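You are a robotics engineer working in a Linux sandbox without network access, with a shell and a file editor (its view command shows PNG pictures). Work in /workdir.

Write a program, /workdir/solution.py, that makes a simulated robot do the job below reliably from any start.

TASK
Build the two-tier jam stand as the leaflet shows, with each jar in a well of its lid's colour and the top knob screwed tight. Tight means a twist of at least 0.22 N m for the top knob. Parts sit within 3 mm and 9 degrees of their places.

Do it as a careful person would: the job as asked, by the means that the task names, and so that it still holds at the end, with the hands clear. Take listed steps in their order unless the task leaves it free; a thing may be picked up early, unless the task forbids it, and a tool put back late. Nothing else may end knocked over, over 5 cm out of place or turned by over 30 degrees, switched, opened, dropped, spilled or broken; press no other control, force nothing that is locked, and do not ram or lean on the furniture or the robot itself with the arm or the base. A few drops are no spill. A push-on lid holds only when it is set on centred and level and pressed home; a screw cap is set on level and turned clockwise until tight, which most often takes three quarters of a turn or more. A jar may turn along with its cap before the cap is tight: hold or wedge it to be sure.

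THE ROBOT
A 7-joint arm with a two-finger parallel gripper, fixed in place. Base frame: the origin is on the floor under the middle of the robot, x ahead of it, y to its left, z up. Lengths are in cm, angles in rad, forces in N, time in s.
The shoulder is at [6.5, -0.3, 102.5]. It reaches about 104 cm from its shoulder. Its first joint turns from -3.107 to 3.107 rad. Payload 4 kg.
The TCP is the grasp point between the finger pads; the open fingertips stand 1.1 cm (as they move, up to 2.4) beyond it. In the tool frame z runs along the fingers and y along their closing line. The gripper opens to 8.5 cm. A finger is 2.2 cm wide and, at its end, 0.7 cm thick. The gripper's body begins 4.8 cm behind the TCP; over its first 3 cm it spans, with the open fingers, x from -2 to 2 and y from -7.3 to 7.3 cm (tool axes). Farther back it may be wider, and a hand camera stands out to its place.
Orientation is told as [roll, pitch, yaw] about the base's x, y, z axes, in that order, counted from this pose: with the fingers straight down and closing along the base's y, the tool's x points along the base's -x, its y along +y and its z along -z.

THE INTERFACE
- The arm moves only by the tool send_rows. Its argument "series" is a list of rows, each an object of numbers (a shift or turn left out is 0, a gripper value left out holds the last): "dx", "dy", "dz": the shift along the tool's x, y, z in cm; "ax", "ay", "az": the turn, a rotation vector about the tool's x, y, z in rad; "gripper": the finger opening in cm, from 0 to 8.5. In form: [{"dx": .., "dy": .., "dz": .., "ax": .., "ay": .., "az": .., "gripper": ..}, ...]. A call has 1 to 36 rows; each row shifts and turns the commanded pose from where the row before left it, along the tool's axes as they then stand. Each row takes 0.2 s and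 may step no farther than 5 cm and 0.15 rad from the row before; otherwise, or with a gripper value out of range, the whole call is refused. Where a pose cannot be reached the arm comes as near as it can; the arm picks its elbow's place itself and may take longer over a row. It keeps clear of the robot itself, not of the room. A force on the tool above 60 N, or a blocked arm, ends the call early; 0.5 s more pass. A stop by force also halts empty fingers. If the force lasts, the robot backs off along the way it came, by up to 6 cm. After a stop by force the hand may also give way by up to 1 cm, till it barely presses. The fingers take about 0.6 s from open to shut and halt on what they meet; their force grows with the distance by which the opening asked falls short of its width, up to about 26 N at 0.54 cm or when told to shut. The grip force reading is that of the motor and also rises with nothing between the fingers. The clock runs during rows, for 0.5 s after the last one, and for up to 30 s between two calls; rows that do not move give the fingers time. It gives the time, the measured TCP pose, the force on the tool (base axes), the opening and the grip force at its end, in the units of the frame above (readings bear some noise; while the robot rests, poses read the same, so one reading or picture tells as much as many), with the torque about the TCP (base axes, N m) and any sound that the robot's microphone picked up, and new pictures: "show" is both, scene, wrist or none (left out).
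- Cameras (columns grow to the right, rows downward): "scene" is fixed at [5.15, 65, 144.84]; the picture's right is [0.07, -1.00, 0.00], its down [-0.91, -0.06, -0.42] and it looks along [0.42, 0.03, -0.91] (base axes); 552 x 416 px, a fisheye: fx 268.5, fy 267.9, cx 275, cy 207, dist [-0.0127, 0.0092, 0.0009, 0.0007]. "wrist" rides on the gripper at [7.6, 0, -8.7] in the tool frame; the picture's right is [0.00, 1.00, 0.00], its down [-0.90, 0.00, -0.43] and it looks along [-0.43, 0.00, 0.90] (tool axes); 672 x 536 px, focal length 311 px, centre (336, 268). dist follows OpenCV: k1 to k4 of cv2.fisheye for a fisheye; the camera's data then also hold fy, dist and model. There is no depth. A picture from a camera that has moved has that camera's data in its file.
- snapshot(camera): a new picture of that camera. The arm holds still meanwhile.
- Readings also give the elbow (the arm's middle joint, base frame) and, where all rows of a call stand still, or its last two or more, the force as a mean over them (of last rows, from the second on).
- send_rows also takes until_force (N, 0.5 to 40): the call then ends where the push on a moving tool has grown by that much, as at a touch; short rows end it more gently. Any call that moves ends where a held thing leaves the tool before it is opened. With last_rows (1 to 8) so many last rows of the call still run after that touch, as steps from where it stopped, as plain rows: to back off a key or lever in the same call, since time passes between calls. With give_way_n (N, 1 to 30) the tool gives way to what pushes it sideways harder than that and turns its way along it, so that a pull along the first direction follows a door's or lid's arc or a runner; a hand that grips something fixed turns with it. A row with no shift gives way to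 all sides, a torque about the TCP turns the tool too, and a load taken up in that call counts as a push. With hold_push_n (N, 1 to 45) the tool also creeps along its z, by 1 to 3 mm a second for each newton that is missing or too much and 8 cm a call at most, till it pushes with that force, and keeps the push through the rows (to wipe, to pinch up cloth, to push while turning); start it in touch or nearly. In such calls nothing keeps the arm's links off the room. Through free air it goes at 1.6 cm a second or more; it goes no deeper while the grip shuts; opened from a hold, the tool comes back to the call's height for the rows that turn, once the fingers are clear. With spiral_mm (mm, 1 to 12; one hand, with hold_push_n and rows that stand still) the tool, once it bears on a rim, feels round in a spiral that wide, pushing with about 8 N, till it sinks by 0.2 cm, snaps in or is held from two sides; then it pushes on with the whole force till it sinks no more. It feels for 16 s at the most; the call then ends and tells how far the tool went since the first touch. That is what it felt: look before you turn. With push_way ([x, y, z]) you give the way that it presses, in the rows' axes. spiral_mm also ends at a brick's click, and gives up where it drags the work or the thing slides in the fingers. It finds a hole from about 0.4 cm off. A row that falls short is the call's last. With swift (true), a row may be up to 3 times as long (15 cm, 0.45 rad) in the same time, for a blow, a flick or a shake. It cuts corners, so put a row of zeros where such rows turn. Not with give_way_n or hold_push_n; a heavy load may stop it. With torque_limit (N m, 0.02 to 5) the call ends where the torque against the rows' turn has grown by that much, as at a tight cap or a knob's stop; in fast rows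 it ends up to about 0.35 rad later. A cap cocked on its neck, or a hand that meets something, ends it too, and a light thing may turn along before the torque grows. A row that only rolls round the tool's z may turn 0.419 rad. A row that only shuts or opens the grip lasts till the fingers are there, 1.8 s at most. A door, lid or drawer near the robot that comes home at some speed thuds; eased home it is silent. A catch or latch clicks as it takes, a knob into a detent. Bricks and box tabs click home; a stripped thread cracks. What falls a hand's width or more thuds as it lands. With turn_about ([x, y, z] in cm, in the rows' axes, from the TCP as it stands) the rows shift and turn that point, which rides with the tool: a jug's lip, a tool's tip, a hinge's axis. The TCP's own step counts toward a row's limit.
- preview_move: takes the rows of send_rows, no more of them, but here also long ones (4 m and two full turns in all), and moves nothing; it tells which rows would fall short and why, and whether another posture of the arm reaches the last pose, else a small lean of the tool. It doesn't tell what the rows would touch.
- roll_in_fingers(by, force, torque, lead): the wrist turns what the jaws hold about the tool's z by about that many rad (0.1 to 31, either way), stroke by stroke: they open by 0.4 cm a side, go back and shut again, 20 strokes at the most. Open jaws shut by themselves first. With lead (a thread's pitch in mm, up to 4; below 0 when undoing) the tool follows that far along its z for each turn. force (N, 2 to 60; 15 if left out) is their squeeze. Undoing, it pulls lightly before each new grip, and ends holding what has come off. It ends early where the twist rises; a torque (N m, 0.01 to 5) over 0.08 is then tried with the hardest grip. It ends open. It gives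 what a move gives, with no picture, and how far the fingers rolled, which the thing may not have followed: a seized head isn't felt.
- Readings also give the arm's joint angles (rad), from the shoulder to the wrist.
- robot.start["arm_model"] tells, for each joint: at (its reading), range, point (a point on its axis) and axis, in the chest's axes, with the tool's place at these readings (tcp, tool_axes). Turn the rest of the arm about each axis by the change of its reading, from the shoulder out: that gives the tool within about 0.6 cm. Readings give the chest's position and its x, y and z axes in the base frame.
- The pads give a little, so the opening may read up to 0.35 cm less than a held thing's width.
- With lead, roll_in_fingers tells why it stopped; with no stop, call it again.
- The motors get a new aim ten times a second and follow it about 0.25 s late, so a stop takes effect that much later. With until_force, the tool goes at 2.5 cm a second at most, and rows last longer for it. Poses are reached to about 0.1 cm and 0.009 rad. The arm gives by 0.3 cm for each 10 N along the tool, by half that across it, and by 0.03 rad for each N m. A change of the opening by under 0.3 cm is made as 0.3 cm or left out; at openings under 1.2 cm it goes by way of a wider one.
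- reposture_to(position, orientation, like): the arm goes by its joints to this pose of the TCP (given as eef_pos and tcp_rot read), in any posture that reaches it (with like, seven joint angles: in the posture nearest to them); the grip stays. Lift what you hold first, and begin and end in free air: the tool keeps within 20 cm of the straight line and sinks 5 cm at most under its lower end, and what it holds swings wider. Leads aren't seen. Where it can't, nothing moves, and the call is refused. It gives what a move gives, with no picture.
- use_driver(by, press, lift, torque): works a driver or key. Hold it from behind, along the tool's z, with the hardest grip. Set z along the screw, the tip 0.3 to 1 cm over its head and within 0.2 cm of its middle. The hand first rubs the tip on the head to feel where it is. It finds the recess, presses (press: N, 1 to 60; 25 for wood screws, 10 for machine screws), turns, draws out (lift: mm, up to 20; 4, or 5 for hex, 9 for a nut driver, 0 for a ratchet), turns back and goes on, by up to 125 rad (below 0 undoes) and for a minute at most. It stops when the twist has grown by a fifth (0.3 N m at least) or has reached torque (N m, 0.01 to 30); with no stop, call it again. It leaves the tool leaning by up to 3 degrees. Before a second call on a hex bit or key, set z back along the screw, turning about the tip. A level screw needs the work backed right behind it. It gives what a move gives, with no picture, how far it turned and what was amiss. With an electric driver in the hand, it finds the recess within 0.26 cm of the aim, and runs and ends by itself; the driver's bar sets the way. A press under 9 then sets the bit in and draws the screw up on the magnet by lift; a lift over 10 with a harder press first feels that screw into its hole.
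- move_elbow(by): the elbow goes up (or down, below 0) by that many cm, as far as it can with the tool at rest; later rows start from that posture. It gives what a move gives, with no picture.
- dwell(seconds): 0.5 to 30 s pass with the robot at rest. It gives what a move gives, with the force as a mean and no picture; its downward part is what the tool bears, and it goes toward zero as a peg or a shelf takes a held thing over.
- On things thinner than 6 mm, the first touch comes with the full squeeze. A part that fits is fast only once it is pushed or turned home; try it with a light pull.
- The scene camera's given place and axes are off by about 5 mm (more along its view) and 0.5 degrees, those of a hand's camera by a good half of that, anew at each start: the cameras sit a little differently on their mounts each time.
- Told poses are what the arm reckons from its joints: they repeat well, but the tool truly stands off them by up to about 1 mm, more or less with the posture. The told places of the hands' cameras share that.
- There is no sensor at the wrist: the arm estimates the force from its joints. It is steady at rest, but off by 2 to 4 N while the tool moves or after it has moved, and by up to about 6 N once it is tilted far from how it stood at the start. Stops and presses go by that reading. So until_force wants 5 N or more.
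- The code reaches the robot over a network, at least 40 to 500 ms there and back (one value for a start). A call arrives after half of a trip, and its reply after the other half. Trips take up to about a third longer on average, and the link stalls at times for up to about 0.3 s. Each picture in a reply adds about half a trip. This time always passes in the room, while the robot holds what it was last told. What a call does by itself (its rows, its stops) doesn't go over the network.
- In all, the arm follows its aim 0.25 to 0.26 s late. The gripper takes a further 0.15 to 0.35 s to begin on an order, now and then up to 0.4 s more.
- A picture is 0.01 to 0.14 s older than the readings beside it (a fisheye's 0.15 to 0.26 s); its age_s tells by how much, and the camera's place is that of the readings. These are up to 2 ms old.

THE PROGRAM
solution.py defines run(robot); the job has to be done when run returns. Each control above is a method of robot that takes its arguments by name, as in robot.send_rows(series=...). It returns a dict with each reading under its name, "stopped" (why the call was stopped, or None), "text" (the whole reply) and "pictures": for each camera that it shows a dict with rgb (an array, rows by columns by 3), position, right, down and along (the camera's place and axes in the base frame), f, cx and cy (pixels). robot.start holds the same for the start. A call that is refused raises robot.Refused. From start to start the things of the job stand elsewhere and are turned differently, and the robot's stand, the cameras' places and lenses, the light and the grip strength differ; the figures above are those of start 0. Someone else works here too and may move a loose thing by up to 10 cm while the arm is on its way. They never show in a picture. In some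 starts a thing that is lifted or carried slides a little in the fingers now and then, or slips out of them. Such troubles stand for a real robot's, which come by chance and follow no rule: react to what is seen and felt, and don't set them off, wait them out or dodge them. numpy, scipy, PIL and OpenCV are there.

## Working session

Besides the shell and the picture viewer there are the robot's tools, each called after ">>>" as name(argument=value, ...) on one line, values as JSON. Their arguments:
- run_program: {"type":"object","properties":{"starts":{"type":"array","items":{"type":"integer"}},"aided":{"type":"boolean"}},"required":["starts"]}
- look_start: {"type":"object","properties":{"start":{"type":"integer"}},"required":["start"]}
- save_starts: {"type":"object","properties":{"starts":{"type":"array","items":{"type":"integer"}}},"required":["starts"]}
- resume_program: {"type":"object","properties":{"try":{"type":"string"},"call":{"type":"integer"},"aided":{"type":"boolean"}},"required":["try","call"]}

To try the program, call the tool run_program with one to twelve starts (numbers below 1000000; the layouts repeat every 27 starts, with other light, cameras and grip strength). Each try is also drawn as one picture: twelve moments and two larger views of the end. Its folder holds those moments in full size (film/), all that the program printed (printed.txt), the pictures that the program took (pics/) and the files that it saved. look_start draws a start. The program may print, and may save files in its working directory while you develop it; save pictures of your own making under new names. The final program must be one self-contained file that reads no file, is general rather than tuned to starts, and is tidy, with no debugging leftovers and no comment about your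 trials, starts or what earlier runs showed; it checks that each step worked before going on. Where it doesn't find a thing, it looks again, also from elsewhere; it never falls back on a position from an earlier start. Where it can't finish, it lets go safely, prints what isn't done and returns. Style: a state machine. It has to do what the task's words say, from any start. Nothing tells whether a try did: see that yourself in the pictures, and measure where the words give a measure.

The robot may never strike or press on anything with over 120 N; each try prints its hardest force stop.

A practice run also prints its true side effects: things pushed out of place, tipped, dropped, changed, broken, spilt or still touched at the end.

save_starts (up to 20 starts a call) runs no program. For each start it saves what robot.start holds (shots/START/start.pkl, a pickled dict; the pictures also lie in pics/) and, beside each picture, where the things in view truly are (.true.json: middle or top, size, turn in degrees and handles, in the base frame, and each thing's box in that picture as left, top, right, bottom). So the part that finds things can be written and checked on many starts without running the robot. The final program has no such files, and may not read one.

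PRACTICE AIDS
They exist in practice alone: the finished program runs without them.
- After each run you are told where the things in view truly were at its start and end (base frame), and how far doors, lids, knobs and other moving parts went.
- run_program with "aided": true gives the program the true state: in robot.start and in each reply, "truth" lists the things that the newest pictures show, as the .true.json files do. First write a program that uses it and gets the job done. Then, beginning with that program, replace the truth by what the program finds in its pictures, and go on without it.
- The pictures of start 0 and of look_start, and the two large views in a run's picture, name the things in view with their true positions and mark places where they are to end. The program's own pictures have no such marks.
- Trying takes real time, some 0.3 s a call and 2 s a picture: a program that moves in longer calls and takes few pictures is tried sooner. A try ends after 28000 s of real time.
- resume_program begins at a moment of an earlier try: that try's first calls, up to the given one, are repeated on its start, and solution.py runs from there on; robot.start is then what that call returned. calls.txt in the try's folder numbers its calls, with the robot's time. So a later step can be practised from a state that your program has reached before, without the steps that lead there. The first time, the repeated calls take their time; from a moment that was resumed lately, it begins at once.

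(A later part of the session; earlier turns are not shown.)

```bash
cd /workdir && cat src/e_planner.py
```

```text
# ---------------------------------------------------------------- the arm's kinematics

def chain(q):
    """For rows of joint angles: the joints' axes and points, the TCP and the tool's axes."""
    frame, point = np.tile(np.eye(3), (len(q), 1, 1)), np.tile(SHOULDER, (len(q), 1))
    axes, points = [], []
    for angle, axis, sign, length in zip(q.T, (2, 1, 2, 1, 2, 1, 2), (1, 1, -1, 1, -1, 1, -1),
                                         (0, 0, UPPER_ARM, 0, FOREARM, 0, WRIST_TO_TCP)):
        axes.append(sign * frame[..., axis])
        points.append(point)
        frame = frame @ spin(axis, sign * angle)
        point = point + length * frame[..., 2]
    return np.stack(axes, 1), np.stack(points, 1), point, frame * [-1, -1, 1]


def wrist_of(poses):
    """Where the wrist is, counted from the shoulder."""
    return poses[..., :3] - WRIST_TO_TCP * axes_at(poses)[..., 2] - SHOULDER


def slack(poses):
    """How far the wrist is inside the range in which the arm works well."""
    wrist = wrist_of(poses)
    distance = np.linalg.norm(wrist, axis=-1)
    return np.minimum(np.minimum(72.4 - distance, (distance - 27) / 2), (apart(wrist, (0, 0)) - 14) / 2)


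def posture(pose, swivel, flip):
    """Joint angles for a pose, with the elbow swung sideways by swivel and the wrist flipped or not."""
    wrist = wrist_of(pose)
    distance, toward = np.linalg.norm(wrist), unit(wrist)
    above = unit(UP - toward * toward[2])
    bend = np.arccos(np.clip((UPPER_ARM ** 2 + distance ** 2 - FOREARM ** 2) / (2 * UPPER_ARM * distance), -1, 1))
    upper = np.cos(bend) * toward + np.sin(bend) * rot(swivel * toward) @ above
    facing = bearing((0, 0), wrist)
    q1 = facing + wrap(bearing((0, 0), upper) - facing, np.pi)
    q2 = np.arctan2(upper @ way(q1), upper[2])
    frame = spin(2, q1) @ spin(1, q2)
    fore = unit((wrist - UPPER_ARM * upper) @ frame)
    q3, q4 = -bearing((0, 0), fore), np.arccos(fore[2])
    rest = (frame @ spin(2, -q3) @ spin(1, q4)).T @ axes_at(pose)
    q5 = wrap(np.pi * flip - bearing((0, 0), rest[:, 2]))
    q6 = np.arccos(np.clip(rest[2, 2], -1, 1)) * (-1 if flip else 1)
    rest = (spin(2, -q5) @ spin(1, q6)).T @ rest
    return np.array([q1, q2, q3, q4, q5, q6, wrap(np.pi - bearing((0, 0), rest[:, 0]))])


def postures(pose):
    return np.array([posture(pose, swivel, flip) for swivel in (0, -0.35, 0.35, -0.7, 0.7) for flip in (0, 1)])


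def span(a, b):
    """The length of a move, with turns counted at the hand's size."""
    change = np.asarray(b) - a
    return np.maximum(np.linalg.norm(change[..., :3], axis=-1), 25 * abs(change[..., 3:]).sum(-1))


def spaced(route, step):
    """Poses along a route, at most a step apart."""
    legs = [np.linspace(a, b, int(span(a, b) / step) + 2)[1:] for a, b in zip(route, route[1:]) if span(a, b) > 1e-6]
    return np.vstack([route[:1]] + legs)


def perch(pose):
    """A pose above this one and above everything on the table, drawn in as far as the reach demands."""
    inward = np.append(-way(azimuth(pose)), [0, 0])
    options = raised(pose, max(HIGH - pose[2], 0)) + np.outer([0, *np.arange(1, 25), *-np.arange(1, 15)], inward)
    return options[np.argmax(slack(options) > 1.5)]


# ---------------------------------------------------------------- room to move

def cylinder_gaps(points, solids):
    """The distance from each point to the nearest of these upright cylinders."""
    points = points[..., None, :]
    z = points[..., 2]
    return separation(apart(points, solids) - solids[:, 2], np.maximum(solids[:, 3] - z, z - solids[:, 4])).min(-1)


def route_options(start, end, low, area):
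    """Routes that rise, go to a point on the way, change their height, go on and sink; the best first."""
    vias = np.vstack([np.linspace(start[:3], end[:3], 5)] + [end[:3] + r * circle(10) for r in (7, 14, 22)])
    rises = np.array([0, 1.5, 3, 4.5, 6, 8, 10, 13, 17, 22, 26])
    heights = [np.append(own + rises, other) for own, other in ((start[2], end[2]), (end[2], start[2]))]
    heights = [np.unique(z[(z >= z[0]) & (z <= max(HIGH, start[2], end[2]))]) for z in heights]
    which, before, after = combinations(range(len(vias)), *heights).T
    which = which.astype(int)
    share = (apart(start, vias) + 0.01) / (apart(start, vias) + apart(vias, end) + 0.02)
    via = np.hstack([vias, start[3:] + np.outer(share, end[3:] - start[3:])])[which]
    routes = np.stack(np.broadcast_arrays(start, start, via, via, end, end), 1)
    routes[:, 1:3, 2], routes[:, 3:5, 2] = before[:, None], after[:, None]
    lengths, levels = span(routes[:, :-1], routes[:, 1:]), (routes[:, :-1, 2] + routes[:, 1:, 2]) / 2
    cost = (lengths * (1 + (0.25 * (levels - TABLE) if low else 0.05 * abs(HIGH - levels)))).sum(1)
    if low:
        cost += 25 * np.maximum(4 - area(vias), 0)[which] * (which >= 5)
    routes = routes[np.argsort(cost)]
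    return routes[slack(routes).min(1) > min(0, slack(start), slack(end)) - 0.3]


class Space:
    """Obstacles, and the room that they leave to the hand, its load and the arm."""

    def __init__(self, things, leaflet):
        self.leaflet = leaflet
        self.solids = np.vstack([[*SHOULDER[:2], 6.0, TABLE, 108.0], [*MAST, 4.0, TABLE, 170.0], solids_of(things)])
        beads = []
        for x, y, r, bottom, top in self.solids:
            if top - bottom > 5 * r:
                beads += [(x, y, z, r) for z in np.arange(top - 0.5 * r, bottom, -r)]
            else:
                rim = np.vstack([r * circle(int(7 * r) + 4), 0 * UP]) + (x, y, 0)
                beads += [(px, py, z, 0) for z in np.arange(top, bottom, -2.0) for px, py, _ in rim]
        self.beads = np.array(beads)

    def point_room(self, points, solids):
        room = cylinder_gaps(points, solids)
        return np.minimum(room, self.leaflet.distance(points)) if self.leaflet else room

    def hand_room(self, poses, opening):
        """The hand's distance from the obstacles at each pose, up to 3 cm."""
        shape, poses = poses.shape[:-1], poses.reshape(-1, 5)
        axes, boxes = axes_at(poses), hand_boxes(opening)
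        corners = np.vstack([combinations(*ranges) for ranges in boxes])
        corners = poses[:, None, :3] + np.vstack([corners, corners * [1, -1, 1]]) @ axes.transpose(0, 2, 1)
        near = (apart(poses[:, None], self.solids) - self.solids[:, 2]).min(0) < 18
        near[0] = True
        room = np.minimum(self.point_room(corners, self.solids[near]).min(1), 3.0)
        local = (self.beads[:, :3] - poses[:, None, :3]) @ axes
        local[..., 1] = abs(local[..., 1])
        reach = 3 + self.beads[:, 3:]
        inside = (local > boxes[..., 0].min(0) - reach) & (local < boxes[..., 1].max(0) + reach)
        pose, bead = np.nonzero(inside.all(-1))
        gaps = abs(local[pose, bead][:, None] - boxes.mean(2)) - np.diff(boxes)[..., 0] / 2
        np.minimum.at(room, pose, separation(*gaps.T).min(0) - self.beads[bead, 3])
        return room.reshape(shape)

    def load_room(self, poses, load, shape):
        """The distance from the obstacles of a load (in the tool frame) whose solids lie so about its middle."""
        middle = poses[..., :3] + axes_at(poses) @ load.middle
        room, z = np.full(middle.shape[:-1], 3.0), middle[..., 2:]
        sideways = apart(middle[..., None, :], self.solids) - self.solids[:, 2]
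        for r, bottom, top in shape:
            upright = np.maximum(self.solids[:, 3] - z - top, z + bottom - self.solids[:, 4])
            room = np.minimum(room, separation(sideways - r, upright).min(-1))
            if self.leaflet:
                room = np.minimum(room, self.leaflet.distance(middle + bottom * UP - r * self.leaflet.front))
        return room

    def strain(self, q, path):
        """For each start posture, how hard the arm finds it to follow a path: 0 is easy, above 5 too hard."""
        worst, links = np.zeros(len(q)), []
        for pose, turn in zip(path, axes_at(path)):
            axes, points, tcp, tool = chain(q)
            jacobian = np.concatenate([np.cross(axes, tcp[:, None] - points) / 100, axes], 2)
            error = np.hstack([(pose[:3] - tcp) / 100, np.cross(tool, turn, axisa=1, axisb=0).sum(1) / 2])
            normal = jacobian.transpose(0, 2, 1) @ jacobian + 1e-5 * np.eye(6)
            step = (jacobian @ np.linalg.solve(normal, error[..., None]))[..., 0]
            q = q + step
            worst = np.maximum(worst, 6 * ramp(abs(step).max(1), 0.07, 0.3) * bool(links))
            worst = np.maximum(worst, 6 * ramp((JOINT_LIMITS - abs(q)).min(1), 0.3, 0.02))
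            links.append(np.linspace(points[:, 3], points[:, 5], 6, axis=1))
            links.append(np.linspace(points[:, 3], points[:, 1], 6, axis=1))
        links = np.concatenate(links, 1)
        room = self.point_room(links, self.solids[1:]).min(1) - 4.6
        return np.maximum(worst, 6 * np.maximum(ramp(room, 3.5, 1.0), ramp(links[..., 2].min(1), 88, 82)))

    def route(self, start, end, opening, load=None, area=None):
        """A free route from one pose to another, low with a load and else high, or None."""
        ends = np.array([start, end])
        tests = [(lambda poses: self.hand_room(poses, opening))]
        if load:
            carried = load.out_of(start[:3], axes_at(start))
            shape = carried.solids()[:, 2:] - carried.middle[2] * np.array([0, 1, 1])
            if abs(end[4] - start[4]) > 0.3:
                shape = np.hypot(load.radius, load.height / 2) * np.array([[1, -1, 1]])
            tests.insert(0, lambda poses: self.load_room(poses, load, shape))
        needs = [np.minimum(room(ends), 0) * [1, 0] + 0.8 * np.maximum(room(ends), 0) - 0.1 for room in tests]

        def is_free(leg):
            path = spaced(leg, 1.5)
            away = 0.2 * apart(path[:, None], ends)
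            return slack(path).min() > min(0, *slack(ends)) - 0.3 and all(
                (room(path) >= np.minimum((need + away).min(1), 1.3)).all() for room, need in zip(tests, needs))

        routes = route_options(start, end, bool(load), area)
        legs = np.stack([routes[:, :-1], routes[:, 1:]], 2)
        _, first, names = np.unique(legs.reshape(-1, 10).round(3), axis=0, return_index=True, return_inverse=True)
        legs, names = legs.reshape(-1, 2, 5)[first], names.reshape(len(routes), -1)
        free = np.full(len(legs), np.nan)
        for _ in range(400):
            left = np.flatnonzero((free[names] != 0).all(1))
            if not len(left):
                break
            untested = [name for name in names[left[0], [0, 4, 3, 1, 2]] if np.isnan(free[name])]
            if not untested:
                return routes[left[0]]
            free[untested[0]] = is_free(legs[untested[0]])
        return None

    def stance_cost(self, poses, opening, rise):
        """How awkward it is to come straight down on each of these poses; infinite where it cannot be done."""
        columns = raised(poses[:, None], np.linspace(0, rise, int(rise / 2.5) + 2))
        reach, cost = slack(columns).min(1), np.full(len(poses), np.inf)
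        within = reach > 0
        if within.any():
            room = self.hand_room(columns[within], opening).min(1)
            cost[within] = np.where(room > 0.2, 4 * ramp(room, 1.4, 0.2) ** 2, np.inf)
        return cost + 2 * ramp(reach, 4, 0) ** 2 + 0.4 * wrap(poses[:, 3] - azimuth(poses)) ** 2


# ---------------------------------------------------------------- planning a transfer

# For each kind: its width between the pads, and the height on it of the fingers' lowest corner.
GRIP = {RED: (4.15, 1.4), ORANGE: (4.15, 1.4), PURPLE: (4.15, 1.4), FOOT: (1.0, 6.5),
        LARGE: (2.5, 1.1), SMALL: (2.5, 1.5), BLACK: (2.45, 0.35), BRASS: (2.45, 2.6), GREEN: (2.45, 1.5),
        WASHER: (3.2, 0.15), KNOB: (3.2, 1.3)}
TILTS = (-0.15, 0.0, 0.15, 0.3, 0.45, 0.6, 0.75, 0.93, 1.05)
TAKING_PLAY, LEAVING_PLAY = 1.6, 0.9  # by how much the fingers are wider than the part
LIFT = 1.0  # how far a part is raised before it is carried off

Plan = namedtuple("Plan", "grip joints")


class Job:
    """Putting a part at a place on a part of the stand, or on the table if there is no base."""

    def __init__(self, thing, place, base=None):
        self.thing, self.place, self.base = thing, place, base
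        self.kind = thing.kind
        self.width = GRIP[self.kind][0]
        self.on_post = base is not None and base.kind == FOOT

    def goal(self):
        goal = Thing(self.kind, self.place)
        return goal.out_of(self.base.origin, self.base.axes) if self.base else goal

    def rise(self):
        """From how far above its goal the part is lowered."""
        if self.on_post:
            return TABLE + SIZE[FOOT][1] + 0.8 - seat(self.kind)
        return LIFT if self.kind == FOOT else 1.7

    def tilts(self):
        """The hand's tilts that suit: the post has to pass the hand, and the knob is turned from above."""
        if self.kind == FOOT:
            return TILTS[-2:]
        return (0.0,) if self.kind == KNOB and self.on_post else TILTS

    def retreat(self):
        """How far the hand goes straight up after letting go."""
        return max(self.rise(), SIZE[self.kind][1] - GRIP[self.kind][1] + 1.5)


def headings_for(thing, square):
    """Headings for the hand at a thing; a square one is held by its flats."""
    if square:
        turns = wrap(thing.yaw - azimuth(thing.origin) + np.arange(4) * np.pi / 2)
        return azimuth(thing.origin) + turns[abs(turns) < 2.2]
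    return azimuth(thing.origin) + np.linspace(-2.1, 2.1, 17)


def grips(thing, headings, tilts):
    """The hand's poses for holding an upright thing at each of these headings and tilts."""
    heading, tilt = combinations(headings, tilts).T
    width, low = GRIP[thing.kind]
    side = np.where(tilt < 0, 1, -1) * PAD
    corner = thing.origin + low * UP + way(heading) * (side * (1 - abs(tilt) / 0.8))[:, None]
    axes = attitude(heading, tilt)
    return np.column_stack([corner - axes[..., 0] * side[:, None] - axes[..., 2] * fingertip(width), heading, tilt])


def hover_height(thing):
    """From how far above its grip a thing is looked at and then approached."""
    return max(7.0, thing.height + 2.0) - GRIP[thing.kind][1]


def placings(load, goal, headings):
    """The hand's poses that bring a load (in the tool frame) upright to a goal, at these headings."""
    tilt = np.full_like(headings, np.arctan2(load.axes[0, 2], -load.axes[2, 2]))
    return np.column_stack([goal.origin - attitude(headings, tilt) @ load.origin, headings, tilt])


class Planner:
    """Chooses grips, places and routes for the world as it is now known."""

    def __init__(self, world, without=None, things=None):
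        self.world = world
        self.space = Space([t for t in things or world.obstacles() if t is not without], world.leaflet)

    def route(self, start, end, opening, load=None):
        return self.space.route(start, end, opening, load, self.world.margin)

    def grip_options(self, thing, tilts=TILTS):
        """The possible grips on a thing, with their costs."""
        poses = grips(thing, headings_for(thing, thing.kind in TIERS + (FOOT,)), tilts)
        cost = self.space.stance_cost(poses, GRIP[thing.kind][0] + TAKING_PLAY, hover_height(thing))
        cost += (poses[:, 4] - 0.3) ** 2
        return poses[cost < np.inf], cost[cost < np.inf]

    def reaches(self, thing):
        """Whether the arm gets at a thing with ease."""
        poses, costs = self.grip_options(thing)
        for i in np.argsort(costs)[:4]:
            approach = self.route(perch(poses[i]), raised(poses[i], hover_height(thing)), OPEN)
            if approach is not None:
                path = spaced(np.vstack([approach, poses[i]]), 1.5)
                if costs[i] + self.space.strain(postures(approach[0]), path).min() < 4:
                    return True
        return False

    def place_options(self, job, load):
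        """The possible poses for setting a load down, with their costs."""
        goal = job.goal()
        poses = placings(load, goal, headings_for(goal, job.on_post and job.kind in TIERS))
        cost = self.space.stance_cost(poses, job.width + LEAVING_PLAY, job.retreat())
        return poses[cost < np.inf], cost[cost < np.inf]

    def carry_path(self, job, load, start, place):
        """The route from start to above a place and the path of the whole delivery, or None."""
        route = self.route(start, raised(place, job.rise()), job.width, load)
        if route is None or (job.kind == FOOT and np.ptp(route[:, 2]) > 1):  # the foot is too heavy to lift high
            return None
        return route, spaced(np.vstack([route, place]), 1.5)

    def transfer(self, job):
        """The best grip for a job and the posture in which to begin it, or None."""
        poses, costs = self.grip_options(job.thing, job.tilts())
        options = []
        for tilt in np.unique(poses[:, 4]):
            same = poses[:, 4] == tilt
            load = job.thing.into(poses[same][0, :3], axes_at(poses[same][0]))
            for place, place_cost in zip(*self.place_options(job, load)):
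                turns = (poses[same, 3] - azimuth(poses[same])) - (place[3] - azimuth(place))
                options += [(cost + place_cost + 0.3 * turn ** 2, grip, place, load)
                            for grip, cost, turn in zip(poses[same], costs[same], turns)]
        best, plan = np.inf, None
        for cost, grip, place, load in sorted(options, key=lambda option: option[0])[:30]:
            if cost + 0.7 > best:
                break
            hover = raised(grip, hover_height(job.thing))
            approach = self.route(perch(grip), hover, OPEN)
            delivery = self.carry_path(job, load, raised(grip, LIFT), place)
            if approach is not None and delivery:
                joints = postures(approach[0])
                strain = self.space.strain(joints, np.vstack([spaced(np.vstack([approach, grip]), 1.5), delivery[1]]))
                total = cost + np.where(strain < 5, strain, np.inf) + 0.15 * abs(joints[:, [2, 4]]).sum(1)
                if total.min() < best:
                    best, plan = total.min(), Plan(grip, joints[np.argmin(total)])
        return plan

    def delivery(self, job, load, start, joints):
        """The best route for a held load from where it is to above its goal, or None."""
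        poses, costs = self.place_options(job, load)
        costs = costs + 0.3 * (poses[:, 3] - azimuth(poses) - start[3] + azimuth(start)) ** 2
        best, chosen = np.inf, None
        for i in np.argsort(costs)[:12]:
            if costs[i] + 0.5 > best:
                break
            found = self.carry_path(job, load, start, poses[i])
            total = costs[i] + 2 * self.space.strain(joints[None], found[1])[0] if found else np.inf
            if total < best:
                best, chosen = total, found[0]
        return chosen


# ---------------------------------------------------------------- choosing the next job

def all_goals(origin, axes):
    """Each part where it is to end, in the leaflet's order, for a foot with this pose."""
    goals = [Thing(FOOT, origin, axes)]
    for kind in STACK:
        part = Thing(kind, at_height(origin, seat(kind)), axes)
        goals += [part] + [Thing(jar, part.point(middle + PLATE * UP)) for middle, jar in wells(kind)]
    return goals


def open_places(world):
    """The places of the leaflet's first step that is not done: (kind, place on the base, base)."""
    for kind in STACK:
        part = world.on_stand(kind)
        if not part:
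            return [(kind, (seat(kind) - TABLE) * UP, world.stand[0])]
        empty = [(jar, middle + PLATE * UP, part) for middle, jar in wells(kind)
                 if all(apart(t.origin, part.point(middle)) > 1 for t in world.riders(part))]
        if empty:
            return empty
    return []


def building_site(world):
    """Where to build: at the foot if the arm can work there, else at the handiest place near it."""
    foot, steps = world.stand[0], np.arange(-24, 24.1, 1.5)

    def suits(places, play):
        behind = world.leaflet.distance(places) if world.leaflet else np.inf
        return (abs(radius(places) - 54) < 8 + play) & (behind > 16.5 - play)

    places = foot.origin + combinations(steps, steps, [0])
    places = places[suits(places, 0) & (world.margin(places) > foot.radius)]
    if world.on_stand(LARGE) or suits(foot.origin, 3) or not len(places):
        return foot.origin
    cost = apart(places, foot.origin)
    for thing in world.loose():
        cost += (2 + 3 * thing.radius) * hinders(thing, thing.origin, foot, places)
    return places[np.argmin(cost)]


def hinders(thing, spot, foot, site):
    """Whether a part at a spot is in the way of the foot going to its site, or of the large tier there."""
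    path = np.linspace(foot.origin, site, 8, axis=-2)
    passed = apart(np.asarray(spot)[..., None, :], path).min(-1) < foot.radius + thing.radius + 1.5
    covered = apart(spot, site) < SIZE[LARGE][0] + thing.radius + 1.3
    return (passed & (apart(site, foot.origin) > 0.5)) | (covered & (thing.kind not in (BLACK, LARGE)))


def later_planner(world, site, kind):
    """A planner that sees only the stand, as it will be when a part of this kind is needed."""
    goals = all_goals(site, world.stand[0].axes)
    last = max(i for i, goal in enumerate(goals) if goal.kind == kind)
    return Planner(world, things=goals[:last + (kind in JARS)])


def in_the_way(world, site):
    """The loose parts that the stand would cover or cut off, the nearest first."""
    near = sorted((t for t in world.loose() if apart(t.origin, site) < 40), key=lambda t: apart(t.origin, site))
    return (t for t in near if hinders(t, t.origin, world.stand[0], site)
            or not later_planner(world, site, t.kind).reaches(t))


def asides(world, thing, site):
    """Jobs that set a part aside on a free and handy spot of the table."""
    steps = np.arange(-90, 90, 2.0)
    spots = combinations(SHOULDER[0] + steps, steps, [TABLE])
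    beside = apart(spots, site) - SIZE[LARGE][0] - thing.radius
    fit = (abs(radius(spots) - 55) < 20) & (beside > 3.5) & ~hinders(thing, spots, world.stand[0], site)
    spots, beside = spots[fit], beside[fit]
    others = Space([t for t in world.obstacles() if t is not thing], world.leaflet)
    room = others.point_room(spots + 0.5 * UP, others.solids) - thing.radius
    cost = 0.04 * apart(spots, thing.origin) + 4 * ramp(room, 6, 1.5) ** 2 + ((radius(spots) - 55) / 9) ** 2
    cost += 1.5 * ramp(beside, 9, 3)
    cost[(room < 1.5) | (world.margin(spots) < thing.radius) | (apart(spots, thing.origin) < 4)] = np.inf
    later = later_planner(world, site, thing.kind)
    for _ in range(12):
        spot = spots[np.argmin(cost)]
        if cost.min() < np.inf and later.reaches(Thing(thing.kind, spot, thing.axes)):
            yield Job(thing, spot)
        cost[apart(spots, spot) < 5] = np.inf


def possible_jobs(world):
    """The jobs that would bring the work on, the most fitting first."""
    foot, site = world.stand[0], building_site(world)
    if not world.on_stand(LARGE):
        for thing in in_the_way(world, site):
            yield from islice(asides(world, thing, site), 4)
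    if apart(site, foot.origin) > 0.5:
        yield Job(foot, site)
    jobs = [Job(thing, place, base) for kind, place, base in open_places(world) for thing in world.loose(kind)]
    jobs.sort(key=lambda job: 0.1 * apart(job.thing.origin, site) - radius(job.goal().origin))
    yield from jobs[:8]
    for thing in dict.fromkeys(job.thing for job in jobs):
        for near in sorted(world.loose(), key=lambda t: apart(t.origin, thing.origin) - t.radius)[:3]:
            yield from islice(asides(world, near, site), 3)


def next_job(world):
    """The first possible job for which there is a plan, and that plan."""
    for job in possible_jobs(world):
        plan = Planner(world, job.thing).transfer(job)
        if plan:
            return job, plan
    return None, None
```

```bash
cd /workdir && for s in 2 3; do echo "=== $s"; tail -45 runs/015_start$s/log.txt | cut -c1-260; done
```

```text
=== 2
    stand True foot sup 0.40 cov 0.63 err[-0.29, -0.15, 0.0] tilt 0/0.0 dyaw 0.3
  pic 24 
    stand True foot sup 0.41 cov 0.64 err[-0.29, -0.15, 0.0] tilt 0/0.0 dyaw 0.3
  pic 25 
    stand True foot sup 0.64 cov 0.83 err[-0.29, -0.15, 0.0] tilt 0/0.0 dyaw 0.3
    foot err[-0.16, -0.04, 0.0] tilt 0/0.0 dyaw 2.5
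CHOOSE #86 t236.4 pose[54.6, 23.27, 101.99, 0.45, 0.6]
  JOB black sleeve  from[46.6, 48.1, 74.0] score 0.84 to[61.9, 26.9, 76.0] grip h-0.80 t0.93 cpu 1.0
APPROACH #86 t236.4 pose[54.6, 23.27, 101.99, 0.45, 0.6]
  pic 26 
    stand True foot sup 0.69 cov 0.92 err[-0.16, -0.04, 0.0] tilt 0/0.0 dyaw 2.5
  pic 27 
    stand True foot sup 0.69 cov 0.37 err[-0.16, -0.04, 0.0] tilt 0/0.0 dyaw 2.5
    thing err[-0.04, -0.08, 0.0] tilt 0/0.0 score 0.86
GRASP #92 t264.7 pose[45.55, 48.01, 83.32, 0.08, 0.93]
    width 2.48
    gripped err[-0.14, 0.02, -0.01] tilt 1/0.0 32.2
CARRY #97 t275.1 pose[45.59, 48.03, 77.66, 0.08, 0.93]
    carried err[-0.08, -0.09, -0.06] tilt 1/0.2 2.48 [-0.6, -2.0, 0.2]
ALIGN #98 t282.5 pose[56.84, 25.91, 98.1, 0.19, 0.93]
  pic 28 
    load err[-0.08, -0.12, -0.0] tilt 1/0.2 sup 0.64 cov 0.65
    stand True foot sup 0.48 cov 0.49 err[-0.16, -0.04, 0.0] tilt 0/0.0 dyaw 2.5
    post err[-0.11, -0.09, 0.0] tilt 0/0.0 dyaw 2.5 sup 0.60 cov 0.49
LOWER #100 t285.8 pose[61.02, 26.64, 98.04, 0.19, 0.93]
    lowered err[-0.1, 0.02, 0.04] tilt 1/0.2 above goal 0.04 [0.3, -2.1, 2.0]
RELEASE #102 t296.4 pose[61.02, 26.65, 78.66, 0.19, 0.93]
  pic 29 
    placed black sleeve err[-0.11, 0.01, 0.0] tilt 0/0.0
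CHOOSE #105 t302.8 pose[61.02, 26.64, 98.07, 0.19, 0.93]
  JOB large tier  from[64.3, 65.9, 74.0] score 0.72 to[62.0, 26.8, 78.0] grip h0.71 t1.05 cpu 0.9
APPROACH #105 t302.8 pose[61.02, 26.64, 98.07, 0.19, 0.93]
  pic 30 
    stand None foot sup 0.00 cov 0.00 err[-0.11, -0.09, 0.0] tilt 0/0.0 dyaw 2.5
  pic 31 
    stand None foot sup 0.00 cov 0.00 err[-0.11, -0.09, 0.0] tilt 0/0.0 dyaw 2.5
    thing err[0.0, -0.06, 0.0] tilt 0/0.0 dyaw -0.4 score 0.72
GRASP #111 t327.1 pose[64.32, 64.7, 83.13, 1.55, 1.05]
    width 2.48
    gripped err[0.01, -0.16, -0.05] tilt 0/0.1 dyaw -0.3 33.1
CARRY #116 t336.6 pose[64.38, 64.67, 78.22, 1.55, 1.05]
    #117 send_rows t343.8 pos[44.74, 32.19, 84.14] F[-0.3, -3.1, -2.0] M[0.16, 0.01, 0.1] w2.48 None ['out of reach, approached as far as the arm can: row 29 (row 29: joint 4 at its end (1 is at the shoulder); short by 0.5 cm and 0.017 rad)'] 
RECOVER #117 t343.8 pose[44.74, 32.19, 84.14, 0.8, 1.05]
GIVE_UP #117 t343.8 pose[44.74, 32.19, 84.14, 0.8, 1.05]
END real 293 cpu 36 {'SURVEY': 1, 'CHOOSE': 7, 'STUDY': 2, 'APPROACH': 5, 'GRASP': 5, 'CARRY': 5, 'ALIGN': 3, 'LOWER': 4, 'RELEASE': 4, 'RECOVER': 1, 'GIVE_UP': 1}
=== 3
  pic 32 
    tier err[0.12, -0.09, 0.01] tilt 0/0.0 dyaw -0.5 sup 0.59 cov 0.32
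    stand True large tier sup 0.59 cov 0.32 err[0.12, -0.09, 0.01] tilt 0/0.0 dyaw -0.5
    thing err[0.04, -0.1, 0.0] tilt 0/0.0 score 0.82
GRASP #118 t363.2 pose[31.49, 39.69, 83.35, 1.27, 0.15]
    width 4.14
    gripped err[-0.02, -0.07, -0.01] tilt 0/0.0 33.9
CARRY #123 t373.3 pose[31.39, 39.67, 78.77, 1.27, 0.15]
    carried err[0.09, -0.04, 0.03] tilt 0/0.1 4.14 [0.5, 2.8, -0.6]
ALIGN #125 t383.9 pose[36.36, 63.88, 84.23, 1.65, 0.15]
  pic 33 
    load err[0.15, -0.01, 0.15] tilt 0/0.1 sup 0.87 cov 0.66
    tier err[0.12, -0.1, 0.01] tilt 0/0.7 dyaw -0.4 sup 0.56 cov 0.25
    stand True large tier sup 0.56 cov 0.25 err[0.12, -0.1, 0.01] tilt 0/0.7 dyaw -0.4
    tier err[0.12, -0.11, 0.01] tilt 0/0.6 dyaw -0.5 sup 0.56 cov 0.25
LOWER #127 t386.4 pose[36.31, 63.84, 84.21, 1.65, 0.15]
    lowered err[0.11, -0.05, 0.11] tilt 0/0.1 above goal -0.08 [0.6, 1.0, 2.7]
RELEASE #128 t388.4 pose[36.31, 63.84, 82.19, 1.65, 0.15]
  pic 34 
    placed red jar err[-0.05, -0.08, 0.29] tilt 1/0.6
CHOOSE #131 t392.5 pose[36.34, 63.83, 86.48, 1.65, 0.15]
  JOB orange jar  from[37.6, 21.5, 74.0] score 0.69 to[41.1, 59.2, 78.7] grip h0.26 t0.15 cpu 0.2
APPROACH #131 t392.5 pose[36.34, 63.83, 86.48, 1.65, 0.15]
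  pic 35 
    tier err[0.16, -0.33, -0.01] tilt 1/1.0 dyaw 0.1 sup 0.62 cov 0.35
    stand True large tier sup 0.62 cov 0.35 err[0.16, -0.33, -0.01] tilt 1/1.0 dyaw 0.1
  pic 36 
    stand None foot sup 0.00 cov 0.00 err[-0.05, -0.3, 0.0] tilt 0/0.0 dyaw 3.5
    thing err[0.46, 5.19, 0.0] tilt 0/0.0 score 0.00
CHOOSE #137 t410.0 pose[37.57, 21.39, 83.35, 0.86, 0.15]
  JOB orange jar  from[37.2, 16.2, 74.0] score 0.64 to[41.1, 59.0, 78.5] grip h0.00 t0.00 cpu 0.7
APPROACH #137 t410.0 pose[37.57, 21.39, 83.35, 0.86, 0.15]
  pic 37 
    stand None large tier sup 0.56 cov 0.18 err[0.16, -0.33, -0.01] tilt 1/1.0 dyaw 0.1
  pic 38 
    stand None foot sup 0.00 cov 0.00 err[-0.05, -0.3, 0.0] tilt 0/0.0 dyaw 3.5
    thing err[-0.01, -0.08, 0.0] tilt 0/0.0 score 0.75
GRASP #143 t424.7 pose[37.25, 16.2, 83.22, 0.48, -0.0]
    width 4.14
    gripped err[-0.05, -0.08, 0.04] tilt 0/0.1 34.0
CARRY #148 t435.4 pose[37.18, 16.22, 78.61, 0.48, -0.0]
    #149 send_rows t437.8 pos[37.32, 17.07, 84.63] F[0.0, 0.3, -0.7] M[0.08, -0.22, -0.03] w1.11 stopped in row 8: the held thing left the tool; the commanded pose is now the measured one [] 
RECOVER #149 t437.8 pose[37.32, 17.07, 84.63, 0.49, -0.0]
GIVE_UP #149 t437.8 pose[37.32, 17.07, 84.63, 0.49, -0.0]
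END real 384 cpu 38 {'SURVEY': 1, 'CHOOSE': 9, 'STUDY': 2, 'APPROACH': 7, 'GRASP': 6, 'CARRY': 7, 'ALIGN': 5, 'LOWER': 6, 'RELEASE': 5, 'RECOVER': 1, 'GIVE_UP': 1}
```

```bash
cd /workdir && for s in 0 1 2 3 4 5; do echo "=== $s"; grep -E "JOB|gripped|carried" runs/015_start$s/log.txt | awk '/JOB/{printf "\n%s %s %s t=%s |", $2,$3,($4=="ASIDE"?"ASIDE":""),$(NF-2)} /gripped|carried/{match($0,/err\[[^]]*\] tilt [^ ]*/); printf " %s %s;", substr($1,1,1), substr($0,RSTART+3,RLENGTH-3)}' | cut -c1-220; echo; done
```

```text
=== 0

brass sleeve ASIDE t=t0.30 | g ; c ;
black sleeve  t=t0.93 | g [-0.03, -0.17, 0.01] tilt 0/0.1; c [-0.08, -0.09, 0.03] tilt 0/0.4;
large tier  t=t0.93 | g [-0.24, -0.04, -0.0] tilt 0/0.4; c [-0.08, -0.04, 0.04] tilt 0/0.2;
red jar  t=t0.15 | g [-0.07, 0.01, -0.07] tilt 0/0.0; c [-0.04, 0.05, -0.02] tilt 0/0.3;
orange jar  t=t0.45 | g [-0.04, 0.04, -0.05] tilt 0/0.0; c [-0.1, 0.05, -0.06] tilt 0/0.2;
orange jar  t=t0.30 | g [-0.1, 0.02, 0.03] tilt 0/0.1; c [-0.04, 0.02, -0.04] tilt 0/0.2;
red jar  t=t0.45 | g [-0.03, 0.05, 0.0] tilt 0/0.0; c [-0.03, 0.03, 0.06] tilt 1/0.5;
red jar  t=t0.30 | g [-0.08, 0.07, 0.0] tilt 0/0.0; c [-0.02, 0.06, -0.04] tilt 0/0.2;
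orange jar  t=t0.30 | g [0.02, 0.16, 0.04] tilt 0/0.1; c [-0.04, 0.11, -0.01] tilt 0/0.2;
orange jar  t=t0.30 | g [-0.01, 0.09, 0.05] tilt 0/0.1; c [-0.09, 0.05, 0.01] tilt 0/0.1;
red jar  t=t0.00 | g [0.0, 0.08, -0.06] tilt 0/0.0; c [-0.06, 0.11, 0.04] tilt 0/0.1;
brass sleeve  t=t0.60 | g ; c ;
small tier  t=t0.60 | g [-0.08, 0.06, -0.02] tilt 0/0.0; c [-0.07, 0.03, 0.03] tilt 0/0.4;
purple jar  t=t0.15 | g [-0.01, 0.07, 0.04] tilt 0/0.0; c [-0.05, 0.15, 0.02] tilt 0/0.3;
purple jar  t=t0.75 | g [-0.12, 0.09, 0.01] tilt 0/0.1; c [-0.1, 0.06, 0.06] tilt 0/0.4;
purple jar  t=t0.30 | g [-0.02, 0.09, 0.01] tilt 0/0.0; c [0.0, -0.01, -0.01] tilt 0/0.1;
purple jar  t=t0.30 | g [-0.06, 0.11, 0.04] tilt 0/0.1; c [-0.04, 0.07, 0.02] tilt 0/0.2;
green sleeve  t=t0.60 | g ; c ;
washer from[6.0,  t=t0.30 | g ; c ;
top knob  t=t0.00 | g ; c ;

=== 1

small tier ASIDE t=t0.30 | g [0.0, -0.09, -0.01] tilt 0/0.0; c [0.01, -0.09, 0.01] tilt 0/0.2;
black sleeve  t=t0.93 | g [0.0, -0.03, -0.06] tilt 0/0.0; c [-0.0, -0.07, -0.04] tilt 0/0.1;
large tier  t=t0.93 | g [-0.0, -0.06, 0.01] tilt 0/0.1; c [0.02, 0.05, -0.0] tilt 0/0.1;
red jar  t=t0.15 | g [0.02, -0.04, 0.05] tilt 0/0.0; c [0.07, -0.03, -0.04] tilt 0/0.2;
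orange jar  t=t0.45 | g [0.04, -0.08, -0.05] tilt 0/0.1; c [0.04, -0.01, -0.05] tilt 0/0.3;
orange jar  t=t0.15 | g [0.02, -0.03, -0.01] tilt 0/0.0; c [0.11, -0.08, -0.03] tilt 0/0.3;
red jar  t=t0.00 | g [0.0, 0.03, -0.03] tilt 0/0.0; c [0.05, -0.07, 0.06] tilt 0/0.6;
red jar  t=t0.45 | g [0.01, -0.1, 0.02] tilt 0/0.1; c [0.07, -0.08, 0.02] tilt 0/0.2;
orange jar  t=t0.30 | g [-0.01, -0.08, -0.01] tilt 0/0.0; c [0.07, -0.02, 0.03] tilt 1/0.5;
orange jar  t=t0.45 | g [0.02, -0.03, -0.0] tilt 0/0.1; c [0.06, -0.08, -0.0] tilt 0/0.2;
red jar  t=t0.15 | g [-0.01, -0.09, -0.04] tilt 0/0.0; c [0.03, -0.07, -0.01] tilt 0/0.2;
brass sleeve  t=t0.60 | g ; c ;
small tier  t=t0.60 | g [-0.01, -0.05, -0.05] tilt 0/0.0; c [0.07, -0.04, -0.04] tilt 0/0.4;
purple jar  t=t0.15 | g [0.04, 0.05, 0.0] tilt 0/0.0; c [0.07, -0.08, -0.04] tilt 0/0.1;
purple jar  t=t0.15 | g [0.07, 0.01, -0.02] tilt 0/0.0; c [0.05, -0.03, -0.02] tilt 0/0.4;
purple jar  t=t0.15 | g [0.04, -0.11, -0.04] tilt 0/0.0; c [0.12, -0.0, 0.0] tilt 0/0.5;
purple jar  t=t0.30 | g [-0.01, -0.04, 0.04] tilt 0/0.0; c [0.01, -0.09, 0.02] tilt 0/0.2;
green sleeve  t=t0.00 | g ; c ;
washer from[15.7,  t=t0.15 | g ; c ;
top knob  t=t0.00 | g ; c ;

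=== 2

purple jar ASIDE t=t0.00 | g [-0.04, -0.1, -0.0] tilt 0/0.0; c [-0.08, 0.03, 0.07] tilt 0/0.3;
red jar ASIDE t=t0.30 | g [-0.07, 0.04, -0.05] tilt 0/0.0; c [-0.14, -0.03, 0.0] tilt 0/0.3;
foot ASIDE  t=t0.93 | g [-0.07, -0.03, 0.03] tilt 0/0.8; c [-0.04, -0.05, 0.0] tilt 2/0.7;
black sleeve  t=t0.93 | g [-0.14, 0.02, -0.01] tilt 1/0.0; c [-0.08, -0.09, -0.06] tilt 1/0.2;
large tier  t=t1.05 | g [0.01, -0.16, -0.05] tilt 0/0.1;

=== 3

green sleeve ASIDE t=t0.30 | g ; c ;
foot ASIDE  t=t0.93 | g [0.05, -0.04, -0.03] tilt 1/0.7; c [0.06, -0.05, 0.01] tilt 1/0.3;
black sleeve  t=t0.93 | g [0.09, -0.06, 0.05] tilt 0/0.1; c [0.12, -0.09, 0.04] tilt 0/0.2;
large tier  t=t0.93 | g [-0.05, -0.06, -0.0] tilt 0/0.1; c [-0.03, -0.07, -0.03] tilt 0/0.4; c [0.06, -0.14, 0.07] tilt 0/0.3;
red jar  t=t0.15 | g [-0.02, -0.07, -0.01] tilt 0/0.0; c [0.09, -0.04, 0.03] tilt 0/0.1;
orange jar  t=t0.15 |
orange jar  t=t0.00 | g [-0.05, -0.08, 0.04] tilt 0/0.1;

=== 4

red jar ASIDE t=t0.30 | g [-0.04, -0.02, -0.04] tilt 0/0.5; c [-0.05, -0.05, 0.01] tilt 0/0.3;
foot ASIDE  t=t0.93 | g [0.11, -0.02, 0.01] tilt 1/0.5; c [0.13, 0.01, 0.03] tilt 1/0.2;
purple jar ASIDE t=t0.30 | g [-0.04, -0.0, -0.01] tilt 0/0.1; c [-0.05, -0.08, -0.02] tilt 0/0.1;
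top knob ASIDE t=t0.15 | g ; c ;
black sleeve  t=t0.93 | g [-0.03, 0.01, -0.02] tilt 0/0.1; c [0.01, 0.01, -0.03] tilt 0/0.2;
large tier  t=t0.93 | g [-0.1, -0.01, -0.03] tilt 0/0.4; c [-0.06, 0.05, 0.02] tilt 0/0.2;
red jar  t=t0.00 | g [0.04, 0.05, 0.01] tilt 0/0.1; c [0.02, -0.02, 0.03] tilt 0/0.2;
orange jar  t=t0.00 | g [-0.01, 0.01, 0.03] tilt 0/0.1; c [-0.02, 0.01, 1.8] tilt 0/0.1; c [0.02, 0.14, 1.86] tilt 0/0.1; c [0.08, 0.04, 1.81] tilt 0/0.2; c [0.1, 0.11, 1.79] tilt 1/0.2; c [0.12, 0.09, 1.88] tilt 1/0.0; 

=== 5

purple jar ASIDE t=t0.30 | g [-0.02, 0.07, -0.0] tilt 0/0.0; c [0.01, 0.0, 0.02] tilt 0/0.3;
purple jar ASIDE t=t0.30 | g [-0.1, 0.0, -0.02] tilt 0/0.0; c [-0.08, -0.01, 0.01] tilt 1/0.7;
black sleeve  t=t0.93 | g [-0.04, 0.02, 0.0] tilt 0/0.0; c [-0.06, -0.0, 0.02] tilt 0/0.1;
large tier  t=t1.05 | g [-0.05, -0.05, 0.02] tilt 0/0.2; c [-0.05, 0.02, -0.04] tilt 0/0.4;
red jar  t=t-0.15 | g [0.03, 0.01, 0.02] tilt 0/0.1; c [-0.05, 0.05, 0.12] tilt 0/0.2;
orange jar  t=t0.30 | g [-0.02, 0.01, -0.0] tilt 0/0.1; c [-0.06, -0.03, -0.02] tilt 0/0.2;
orange jar  t=t0.00 | g [-0.01, 0.05, 0.05] tilt 0/0.0; c [-0.06, 0.08, 0.84] tilt 0/0.2; c [0.0, 0.1, 0.91] tilt 1/0.4; c [0.11, 0.13, 0.95] tilt 0/0.5; c [0.04, 0.15, 0.98] tilt 0/0.2; c [0.05, 0.18, 0.99] tilt 1/0.5; 
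```

```bash
cd /workdir && for s in 4 5; do echo "=== $s"; n=$(grep -n "JOB" runs/015_start$s/log.txt | tail -1 | cut -d: -f1); sed -n "$n,$((n+38))p" runs/015_start$s/log.txt | cut -c1-250; done; cat dev/snap.py; ls runs/015_start3 runs/015_start3/film; cat runs/015_start3/printed.txt
```

```text
=== 4
  JOB orange jar  from[49.2, 26.7, 74.0] score 0.81 to[43.0, 51.4, 78.7] grip h0.00 t0.00 cpu 0.2
APPROACH #172 t470.8 pose[38.37, 56.2, 86.28, 0.78, 0.0]
  pic 46 
    tier err[0.08, -0.05, -0.0] tilt 1/1.1 dyaw 0.3 sup 0.70 cov 0.86
    stand True large tier sup 0.70 cov 0.86 err[0.08, -0.05, -0.0] tilt 1/1.1 dyaw 0.3
  pic 47 
    stand None large tier sup 0.13 cov 0.05 err[0.08, -0.05, -0.0] tilt 1/1.1 dyaw 0.3
    thing err[0.06, -0.05, 0.0] tilt 0/0.0 score 0.79
GRASP #178 t486.4 pose[49.28, 26.79, 83.21, 0.55, 0.0]
    width 4.1
    gripped err[-0.01, 0.01, 0.03] tilt 0/0.1 39.5
CARRY #183 t496.1 pose[49.27, 26.75, 78.62, 0.55, 0.0]
    carried err[-0.02, 0.01, 1.8] tilt 0/0.1 4.1 [-0.9, -1.1, 3.6]
ALIGN #184 t502.4 pose[43.06, 51.33, 83.88, 1.21, 0.0]
  pic 48 
    load err[0.02, 0.09, 1.88] tilt 0/0.3 sup 0.36 cov 0.65
    tier err[0.1, -0.07, -0.01] tilt 1/1.1 dyaw 0.1 sup 0.57 cov 0.34
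    stand True large tier sup 0.57 cov 0.34 err[0.1, -0.07, -0.01] tilt 1/1.1 dyaw 0.1
    tier err[0.08, -0.06, -0.0] tilt 1/1.2 dyaw -0.1 sup 0.56 cov 0.33
LOWER #186 t504.5 pose[43.04, 51.2, 83.87, 1.21, -0.0]
    #187 send_rows t505.7 pos[43.06, 51.2, 83.9] F[-1.5, -0.7, 2.3] M[-0.15, -0.26, 0.1] w4.1 stopped in row 3: the force on the tool changed by as much as was asked; the commanded pose now lies on the row's line, as far along as the tool got [] 
    lowered err[0.02, 0.16, 1.86] tilt 1/0.4 above goal 1.72 [0.0, -0.7, 4.7]
CARRY #188 t506.8 pose[43.06, 51.23, 83.87, 1.21, -0.01]
    carried err[0.02, 0.14, 1.86] tilt 0/0.1 4.1 [-1.4, -0.9, 3.8]
ALIGN #189 t508.3 pose[43.04, 51.19, 83.86, 1.21, -0.0]
  pic 49 
    load err[0.04, 0.12, 1.89] tilt 0/0.3 sup 0.37 cov 0.65
    tier err[0.13, -0.06, 0.01] tilt 3/1.0 dyaw 0.9 sup 0.52 cov 0.34
    stand True large tier sup 0.52 cov 0.34 err[0.13, -0.06, 0.01] tilt 3/1.0 dyaw 0.9
    tier err[0.12, -0.06, 0.01] tilt 3/1.0 dyaw 1.0 sup 0.52 cov 0.34
LOWER #191 t510.4 pose[43.1, 51.09, 83.86, 1.21, -0.01]
    #192 send_rows t511.6 pos[43.08, 51.06, 83.81] F[-1.3, -0.9, 0.7] M[-0.16, -0.21, 0.14] w4.1 stopped in row 3: the force on the tool changed by as much as was asked; the commanded pose now lies on the row's line, as far along as the tool got [] 
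    lowered err[0.06, 0.09, 1.83] tilt 1/0.2 above goal 1.64 [-1.4, -0.5, 2.0]
CARRY #193 t512.7 pose[43.09, 51.06, 83.81, 1.21, -0.01]
    carried err[0.08, 0.04, 1.81] tilt 0/0.2 4.1 [-1.3, -0.5, 2.5]
ALIGN #194 t514.6 pose[43.11, 51.04, 83.83, 1.21, -0.01]
  pic 50 
    load err[0.09, 0.07, 1.79] tilt 0/0.5 sup 0.36 cov 0.65
    tier err[0.1, -0.03, -0.11] tilt 3/1.0 dyaw 1.8 sup 0.47 cov 0.35
=== 5
  JOB orange jar  from[45.0, 8.5, 74.0] score 0.66 to[52.0, 39.1, 78.6] grip h-0.52 t0.00 cpu 0.3
APPROACH #139 t382.2 pose[59.5, 29.09, 86.58, 1.29, 0.3]
  pic 37 
    tier err[-0.02, 0.09, -0.0] tilt 2/2.0 dyaw 0.1 sup 0.76 cov 0.81
    stand True large tier sup 0.76 cov 0.81 err[-0.02, 0.09, -0.0] tilt 2/2.0 dyaw 0.1
  pic 38 
    stand None large tier sup 0.30 cov 0.09 err[-0.02, 0.09, -0.0] tilt 2/2.0 dyaw 0.1
    thing err[0.05, 0.02, 0.0] tilt 0/0.0 score 0.80
GRASP #145 t399.0 pose[45.09, 8.45, 83.21, -0.31, -0.0]
    width 4.17
    gripped err[-0.01, 0.05, 0.05] tilt 0/0.0 42.3
CARRY #150 t408.9 pose[45.05, 8.42, 78.63, -0.31, 0.0]
    carried err[-0.06, 0.08, 0.84] tilt 0/0.2 4.11 [-0.5, 0.3, 0.1]
ALIGN #152 t419.9 pose[52.17, 39.22, 83.92, 0.44, 0.0]
  pic 39 
    load err[0.0, 0.05, 0.89] tilt 0/0.3 sup 0.28 cov 0.67
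    tier err[-0.05, 0.05, -0.01] tilt 2/1.6 dyaw 0.3 sup 0.71 cov 0.28
    stand True large tier sup 0.71 cov 0.28 err[-0.05, 0.05, -0.01] tilt 2/1.6 dyaw 0.3
    tier err[-0.05, 0.05, -0.01] tilt 2/1.6 dyaw 0.3 sup 0.71 cov 0.29
LOWER #154 t422.3 pose[52.07, 39.14, 83.85, 0.44, 0.01]
    #155 send_rows t424.0 pos[52.16, 39.14, 82.93] F[-0.5, 0.0, 0.3] M[-0.07, -0.12, 0.19] w4.11 stopped in row 5: the force on the tool changed by as much as was asked; the commanded pose now lies on the row's line, as far along as the tool got [] 
    lowered err[0.06, 0.12, 0.9] tilt 0/0.4 above goal 1.53 [-0.9, -0.6, -1.8]
CARRY #156 t425.1 pose[52.04, 39.08, 83.69, 0.44, 0.0]
    carried err[0.0, 0.1, 0.91] tilt 1/0.4 4.11 [-0.7, -0.7, -1.4]
ALIGN #157 t427.1 pose[52.02, 39.15, 83.83, 0.44, 0.01]
  pic 40 
    load err[0.04, 0.14, 0.91] tilt 1/0.3 sup 0.32 cov 0.66
    tier err[-0.03, 0.07, -0.01] tilt 2/2.0 dyaw -0.5 sup 0.72 cov 0.29
    stand True large tier sup 0.72 cov 0.29 err[-0.03, 0.07, -0.01] tilt 2/2.0 dyaw -0.5
    tier err[-0.03, 0.06, -0.02] tilt 2/1.8 dyaw -0.5 sup 0.72 cov 0.29
LOWER #159 t429.4 pose[52.15, 39.1, 83.78, 0.44, 0.01]
    #160 send_rows t430.9 pos[52.21, 39.06, 82.98] F[-1.5, -1.1, 0.5] M[0.04, -0.2, 0.15] w4.11 stopped in row 4: the force on the tool changed by as much as was asked; the commanded pose now lies on the row's line, as far along as the tool got [] 
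    lowered err[0.03, 0.11, 1.0] tilt 0/0.2 above goal 1.58 [-1.1, 0.3, -1.9]
CARRY #161 t432.1 pose[52.07, 39.14, 83.67, 0.44, 0.0]
    carried err[0.11, 0.13, 0.95] tilt 0/0.5 4.11 [-1.2, 0.5, -1.4]
ALIGN #162 t433.6 pose[52.21, 39.07, 83.76, 0.44, 0.0]
  pic 41 
    load err[0.13, 0.14, 0.99] tilt 0/0.4 sup 0.30 cov 0.65
    tier err[-0.03, 0.09, -0.02] tilt 2/1.6 dyaw -0.6 sup 0.66 cov 0.28
exec(open('/workdir/dev/lib.py').read())
_C={}
def snaps(run):
    if run not in _C: _C[run]=pickle.load(open(glob.glob(f'/workdir/runs/{run}*/snaps.pkl')[0] if '_' not in run else f'/workdir/runs/{run}/snaps.pkl','rb'))
    return _C[run]
def reply_of(d):
    rep=dict(d['reply']); p=dict(rep['pictures']['wrist']); p['rgb']=cv2.imdecode(p['rgb'],1); rep['pictures']={'wrist':p}; return rep
def load(run,i,mount=None):
    d=snaps(run)[i]; w=World()
    if mount: w.mount=mount
    else: w.mount.offset=d['offset'].copy(); w.mount.cast=d['cast']
    w.stand=[Thing(*t) for t in d['stand']]; w.guesses=[Thing(*t) for t in d['guesses']]; w.held=d['held'] and Thing(*d['held']); w.area=d['area']
    if d['leaflet']: w.leaflet=Leaflet.__new__(Leaflet); w.leaflet.__dict__=dict(d['leaflet'])
    rep=reply_of(d); v=View(rep,w.mount); v.blockers=w.blockers(); v.reply=rep
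    return w,v
def truths(v):
    T=v.reply.get('truth') or []; T=T['things'] if isinstance(T,dict) else T
    return [t for t in T if t['name'] in TN]
def true_of(v,thing):
    T=[t for t in truths(v) if TN[t['name']]==thing.kind]
    return min(T,key=lambda t:np.linalg.norm(np.array(t['centre'])-thing.middle)) if T else None
def sheet(ims,cols=2,name='a'):
    ims=list(ims)
    while len(ims)%cols: ims.append(np.zeros_like(ims[0]))
    cv2.imwrite(f'/workdir/pics/{name}.png',np.vstack([np.hstack(ims[i:i+cols]) for i in range(0,len(ims),cols)]))
def label(im,s): cv2.putText(im,str(s),(8,22),0,.7,(0,255,255),2); return im
if __name__=='__main__' and len(sys.argv)>2:
    out=[]
    for a in sys.argv[2:]:
        w,v=load(sys.argv[1],int(a.rstrip('r'))); out.append(label(draw(v,[] if a[-1]=='r' else w.blockers()+w.loose(),label=False),a))
    sheet(out,2 if len(out)<5 else 3)
runs/015_start3:
calls.txt
film
film.png
log.txt
pics
printed.txt
snaps.pkl
solution.py
states.pkl

runs/015_start3/film:
00_0s.png
01_20s.png
02_53s.png
03_76s.png
04_105s.png
05_135s.png
06_161s.png
07_203s.png
08_245s.png
09_294s.png
10_381s.png
11_438s.png
CARRY: stopped in row 8: the held thing left the tool; the commanded pose is now the measured one
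Not done
end {'SURVEY': 1, 'CHOOSE': 9, 'STUDY': 2, 'APPROACH': 7, 'GRASP': 6, 'CARRY': 7, 'ALIGN': 5, 'LOWER': 6, 'RELEASE': 5, 'RECOVER': 1, 'GIVE_UP': 1}
```

```bash
cd /workdir && python dev/snap.py 015_start4 47 48 && cp pics/a.png pics/b.png && python dev/snap.py 015_start5 39 39r && python -c "
import cv2,numpy as np
cv2.imwrite('/workdir/pics/a.png',np.vstack([cv2.imread('/workdir/pics/b.png'),cv2.imread('/workdir/pics/a.png')]))"
```

```text
(no output)
```

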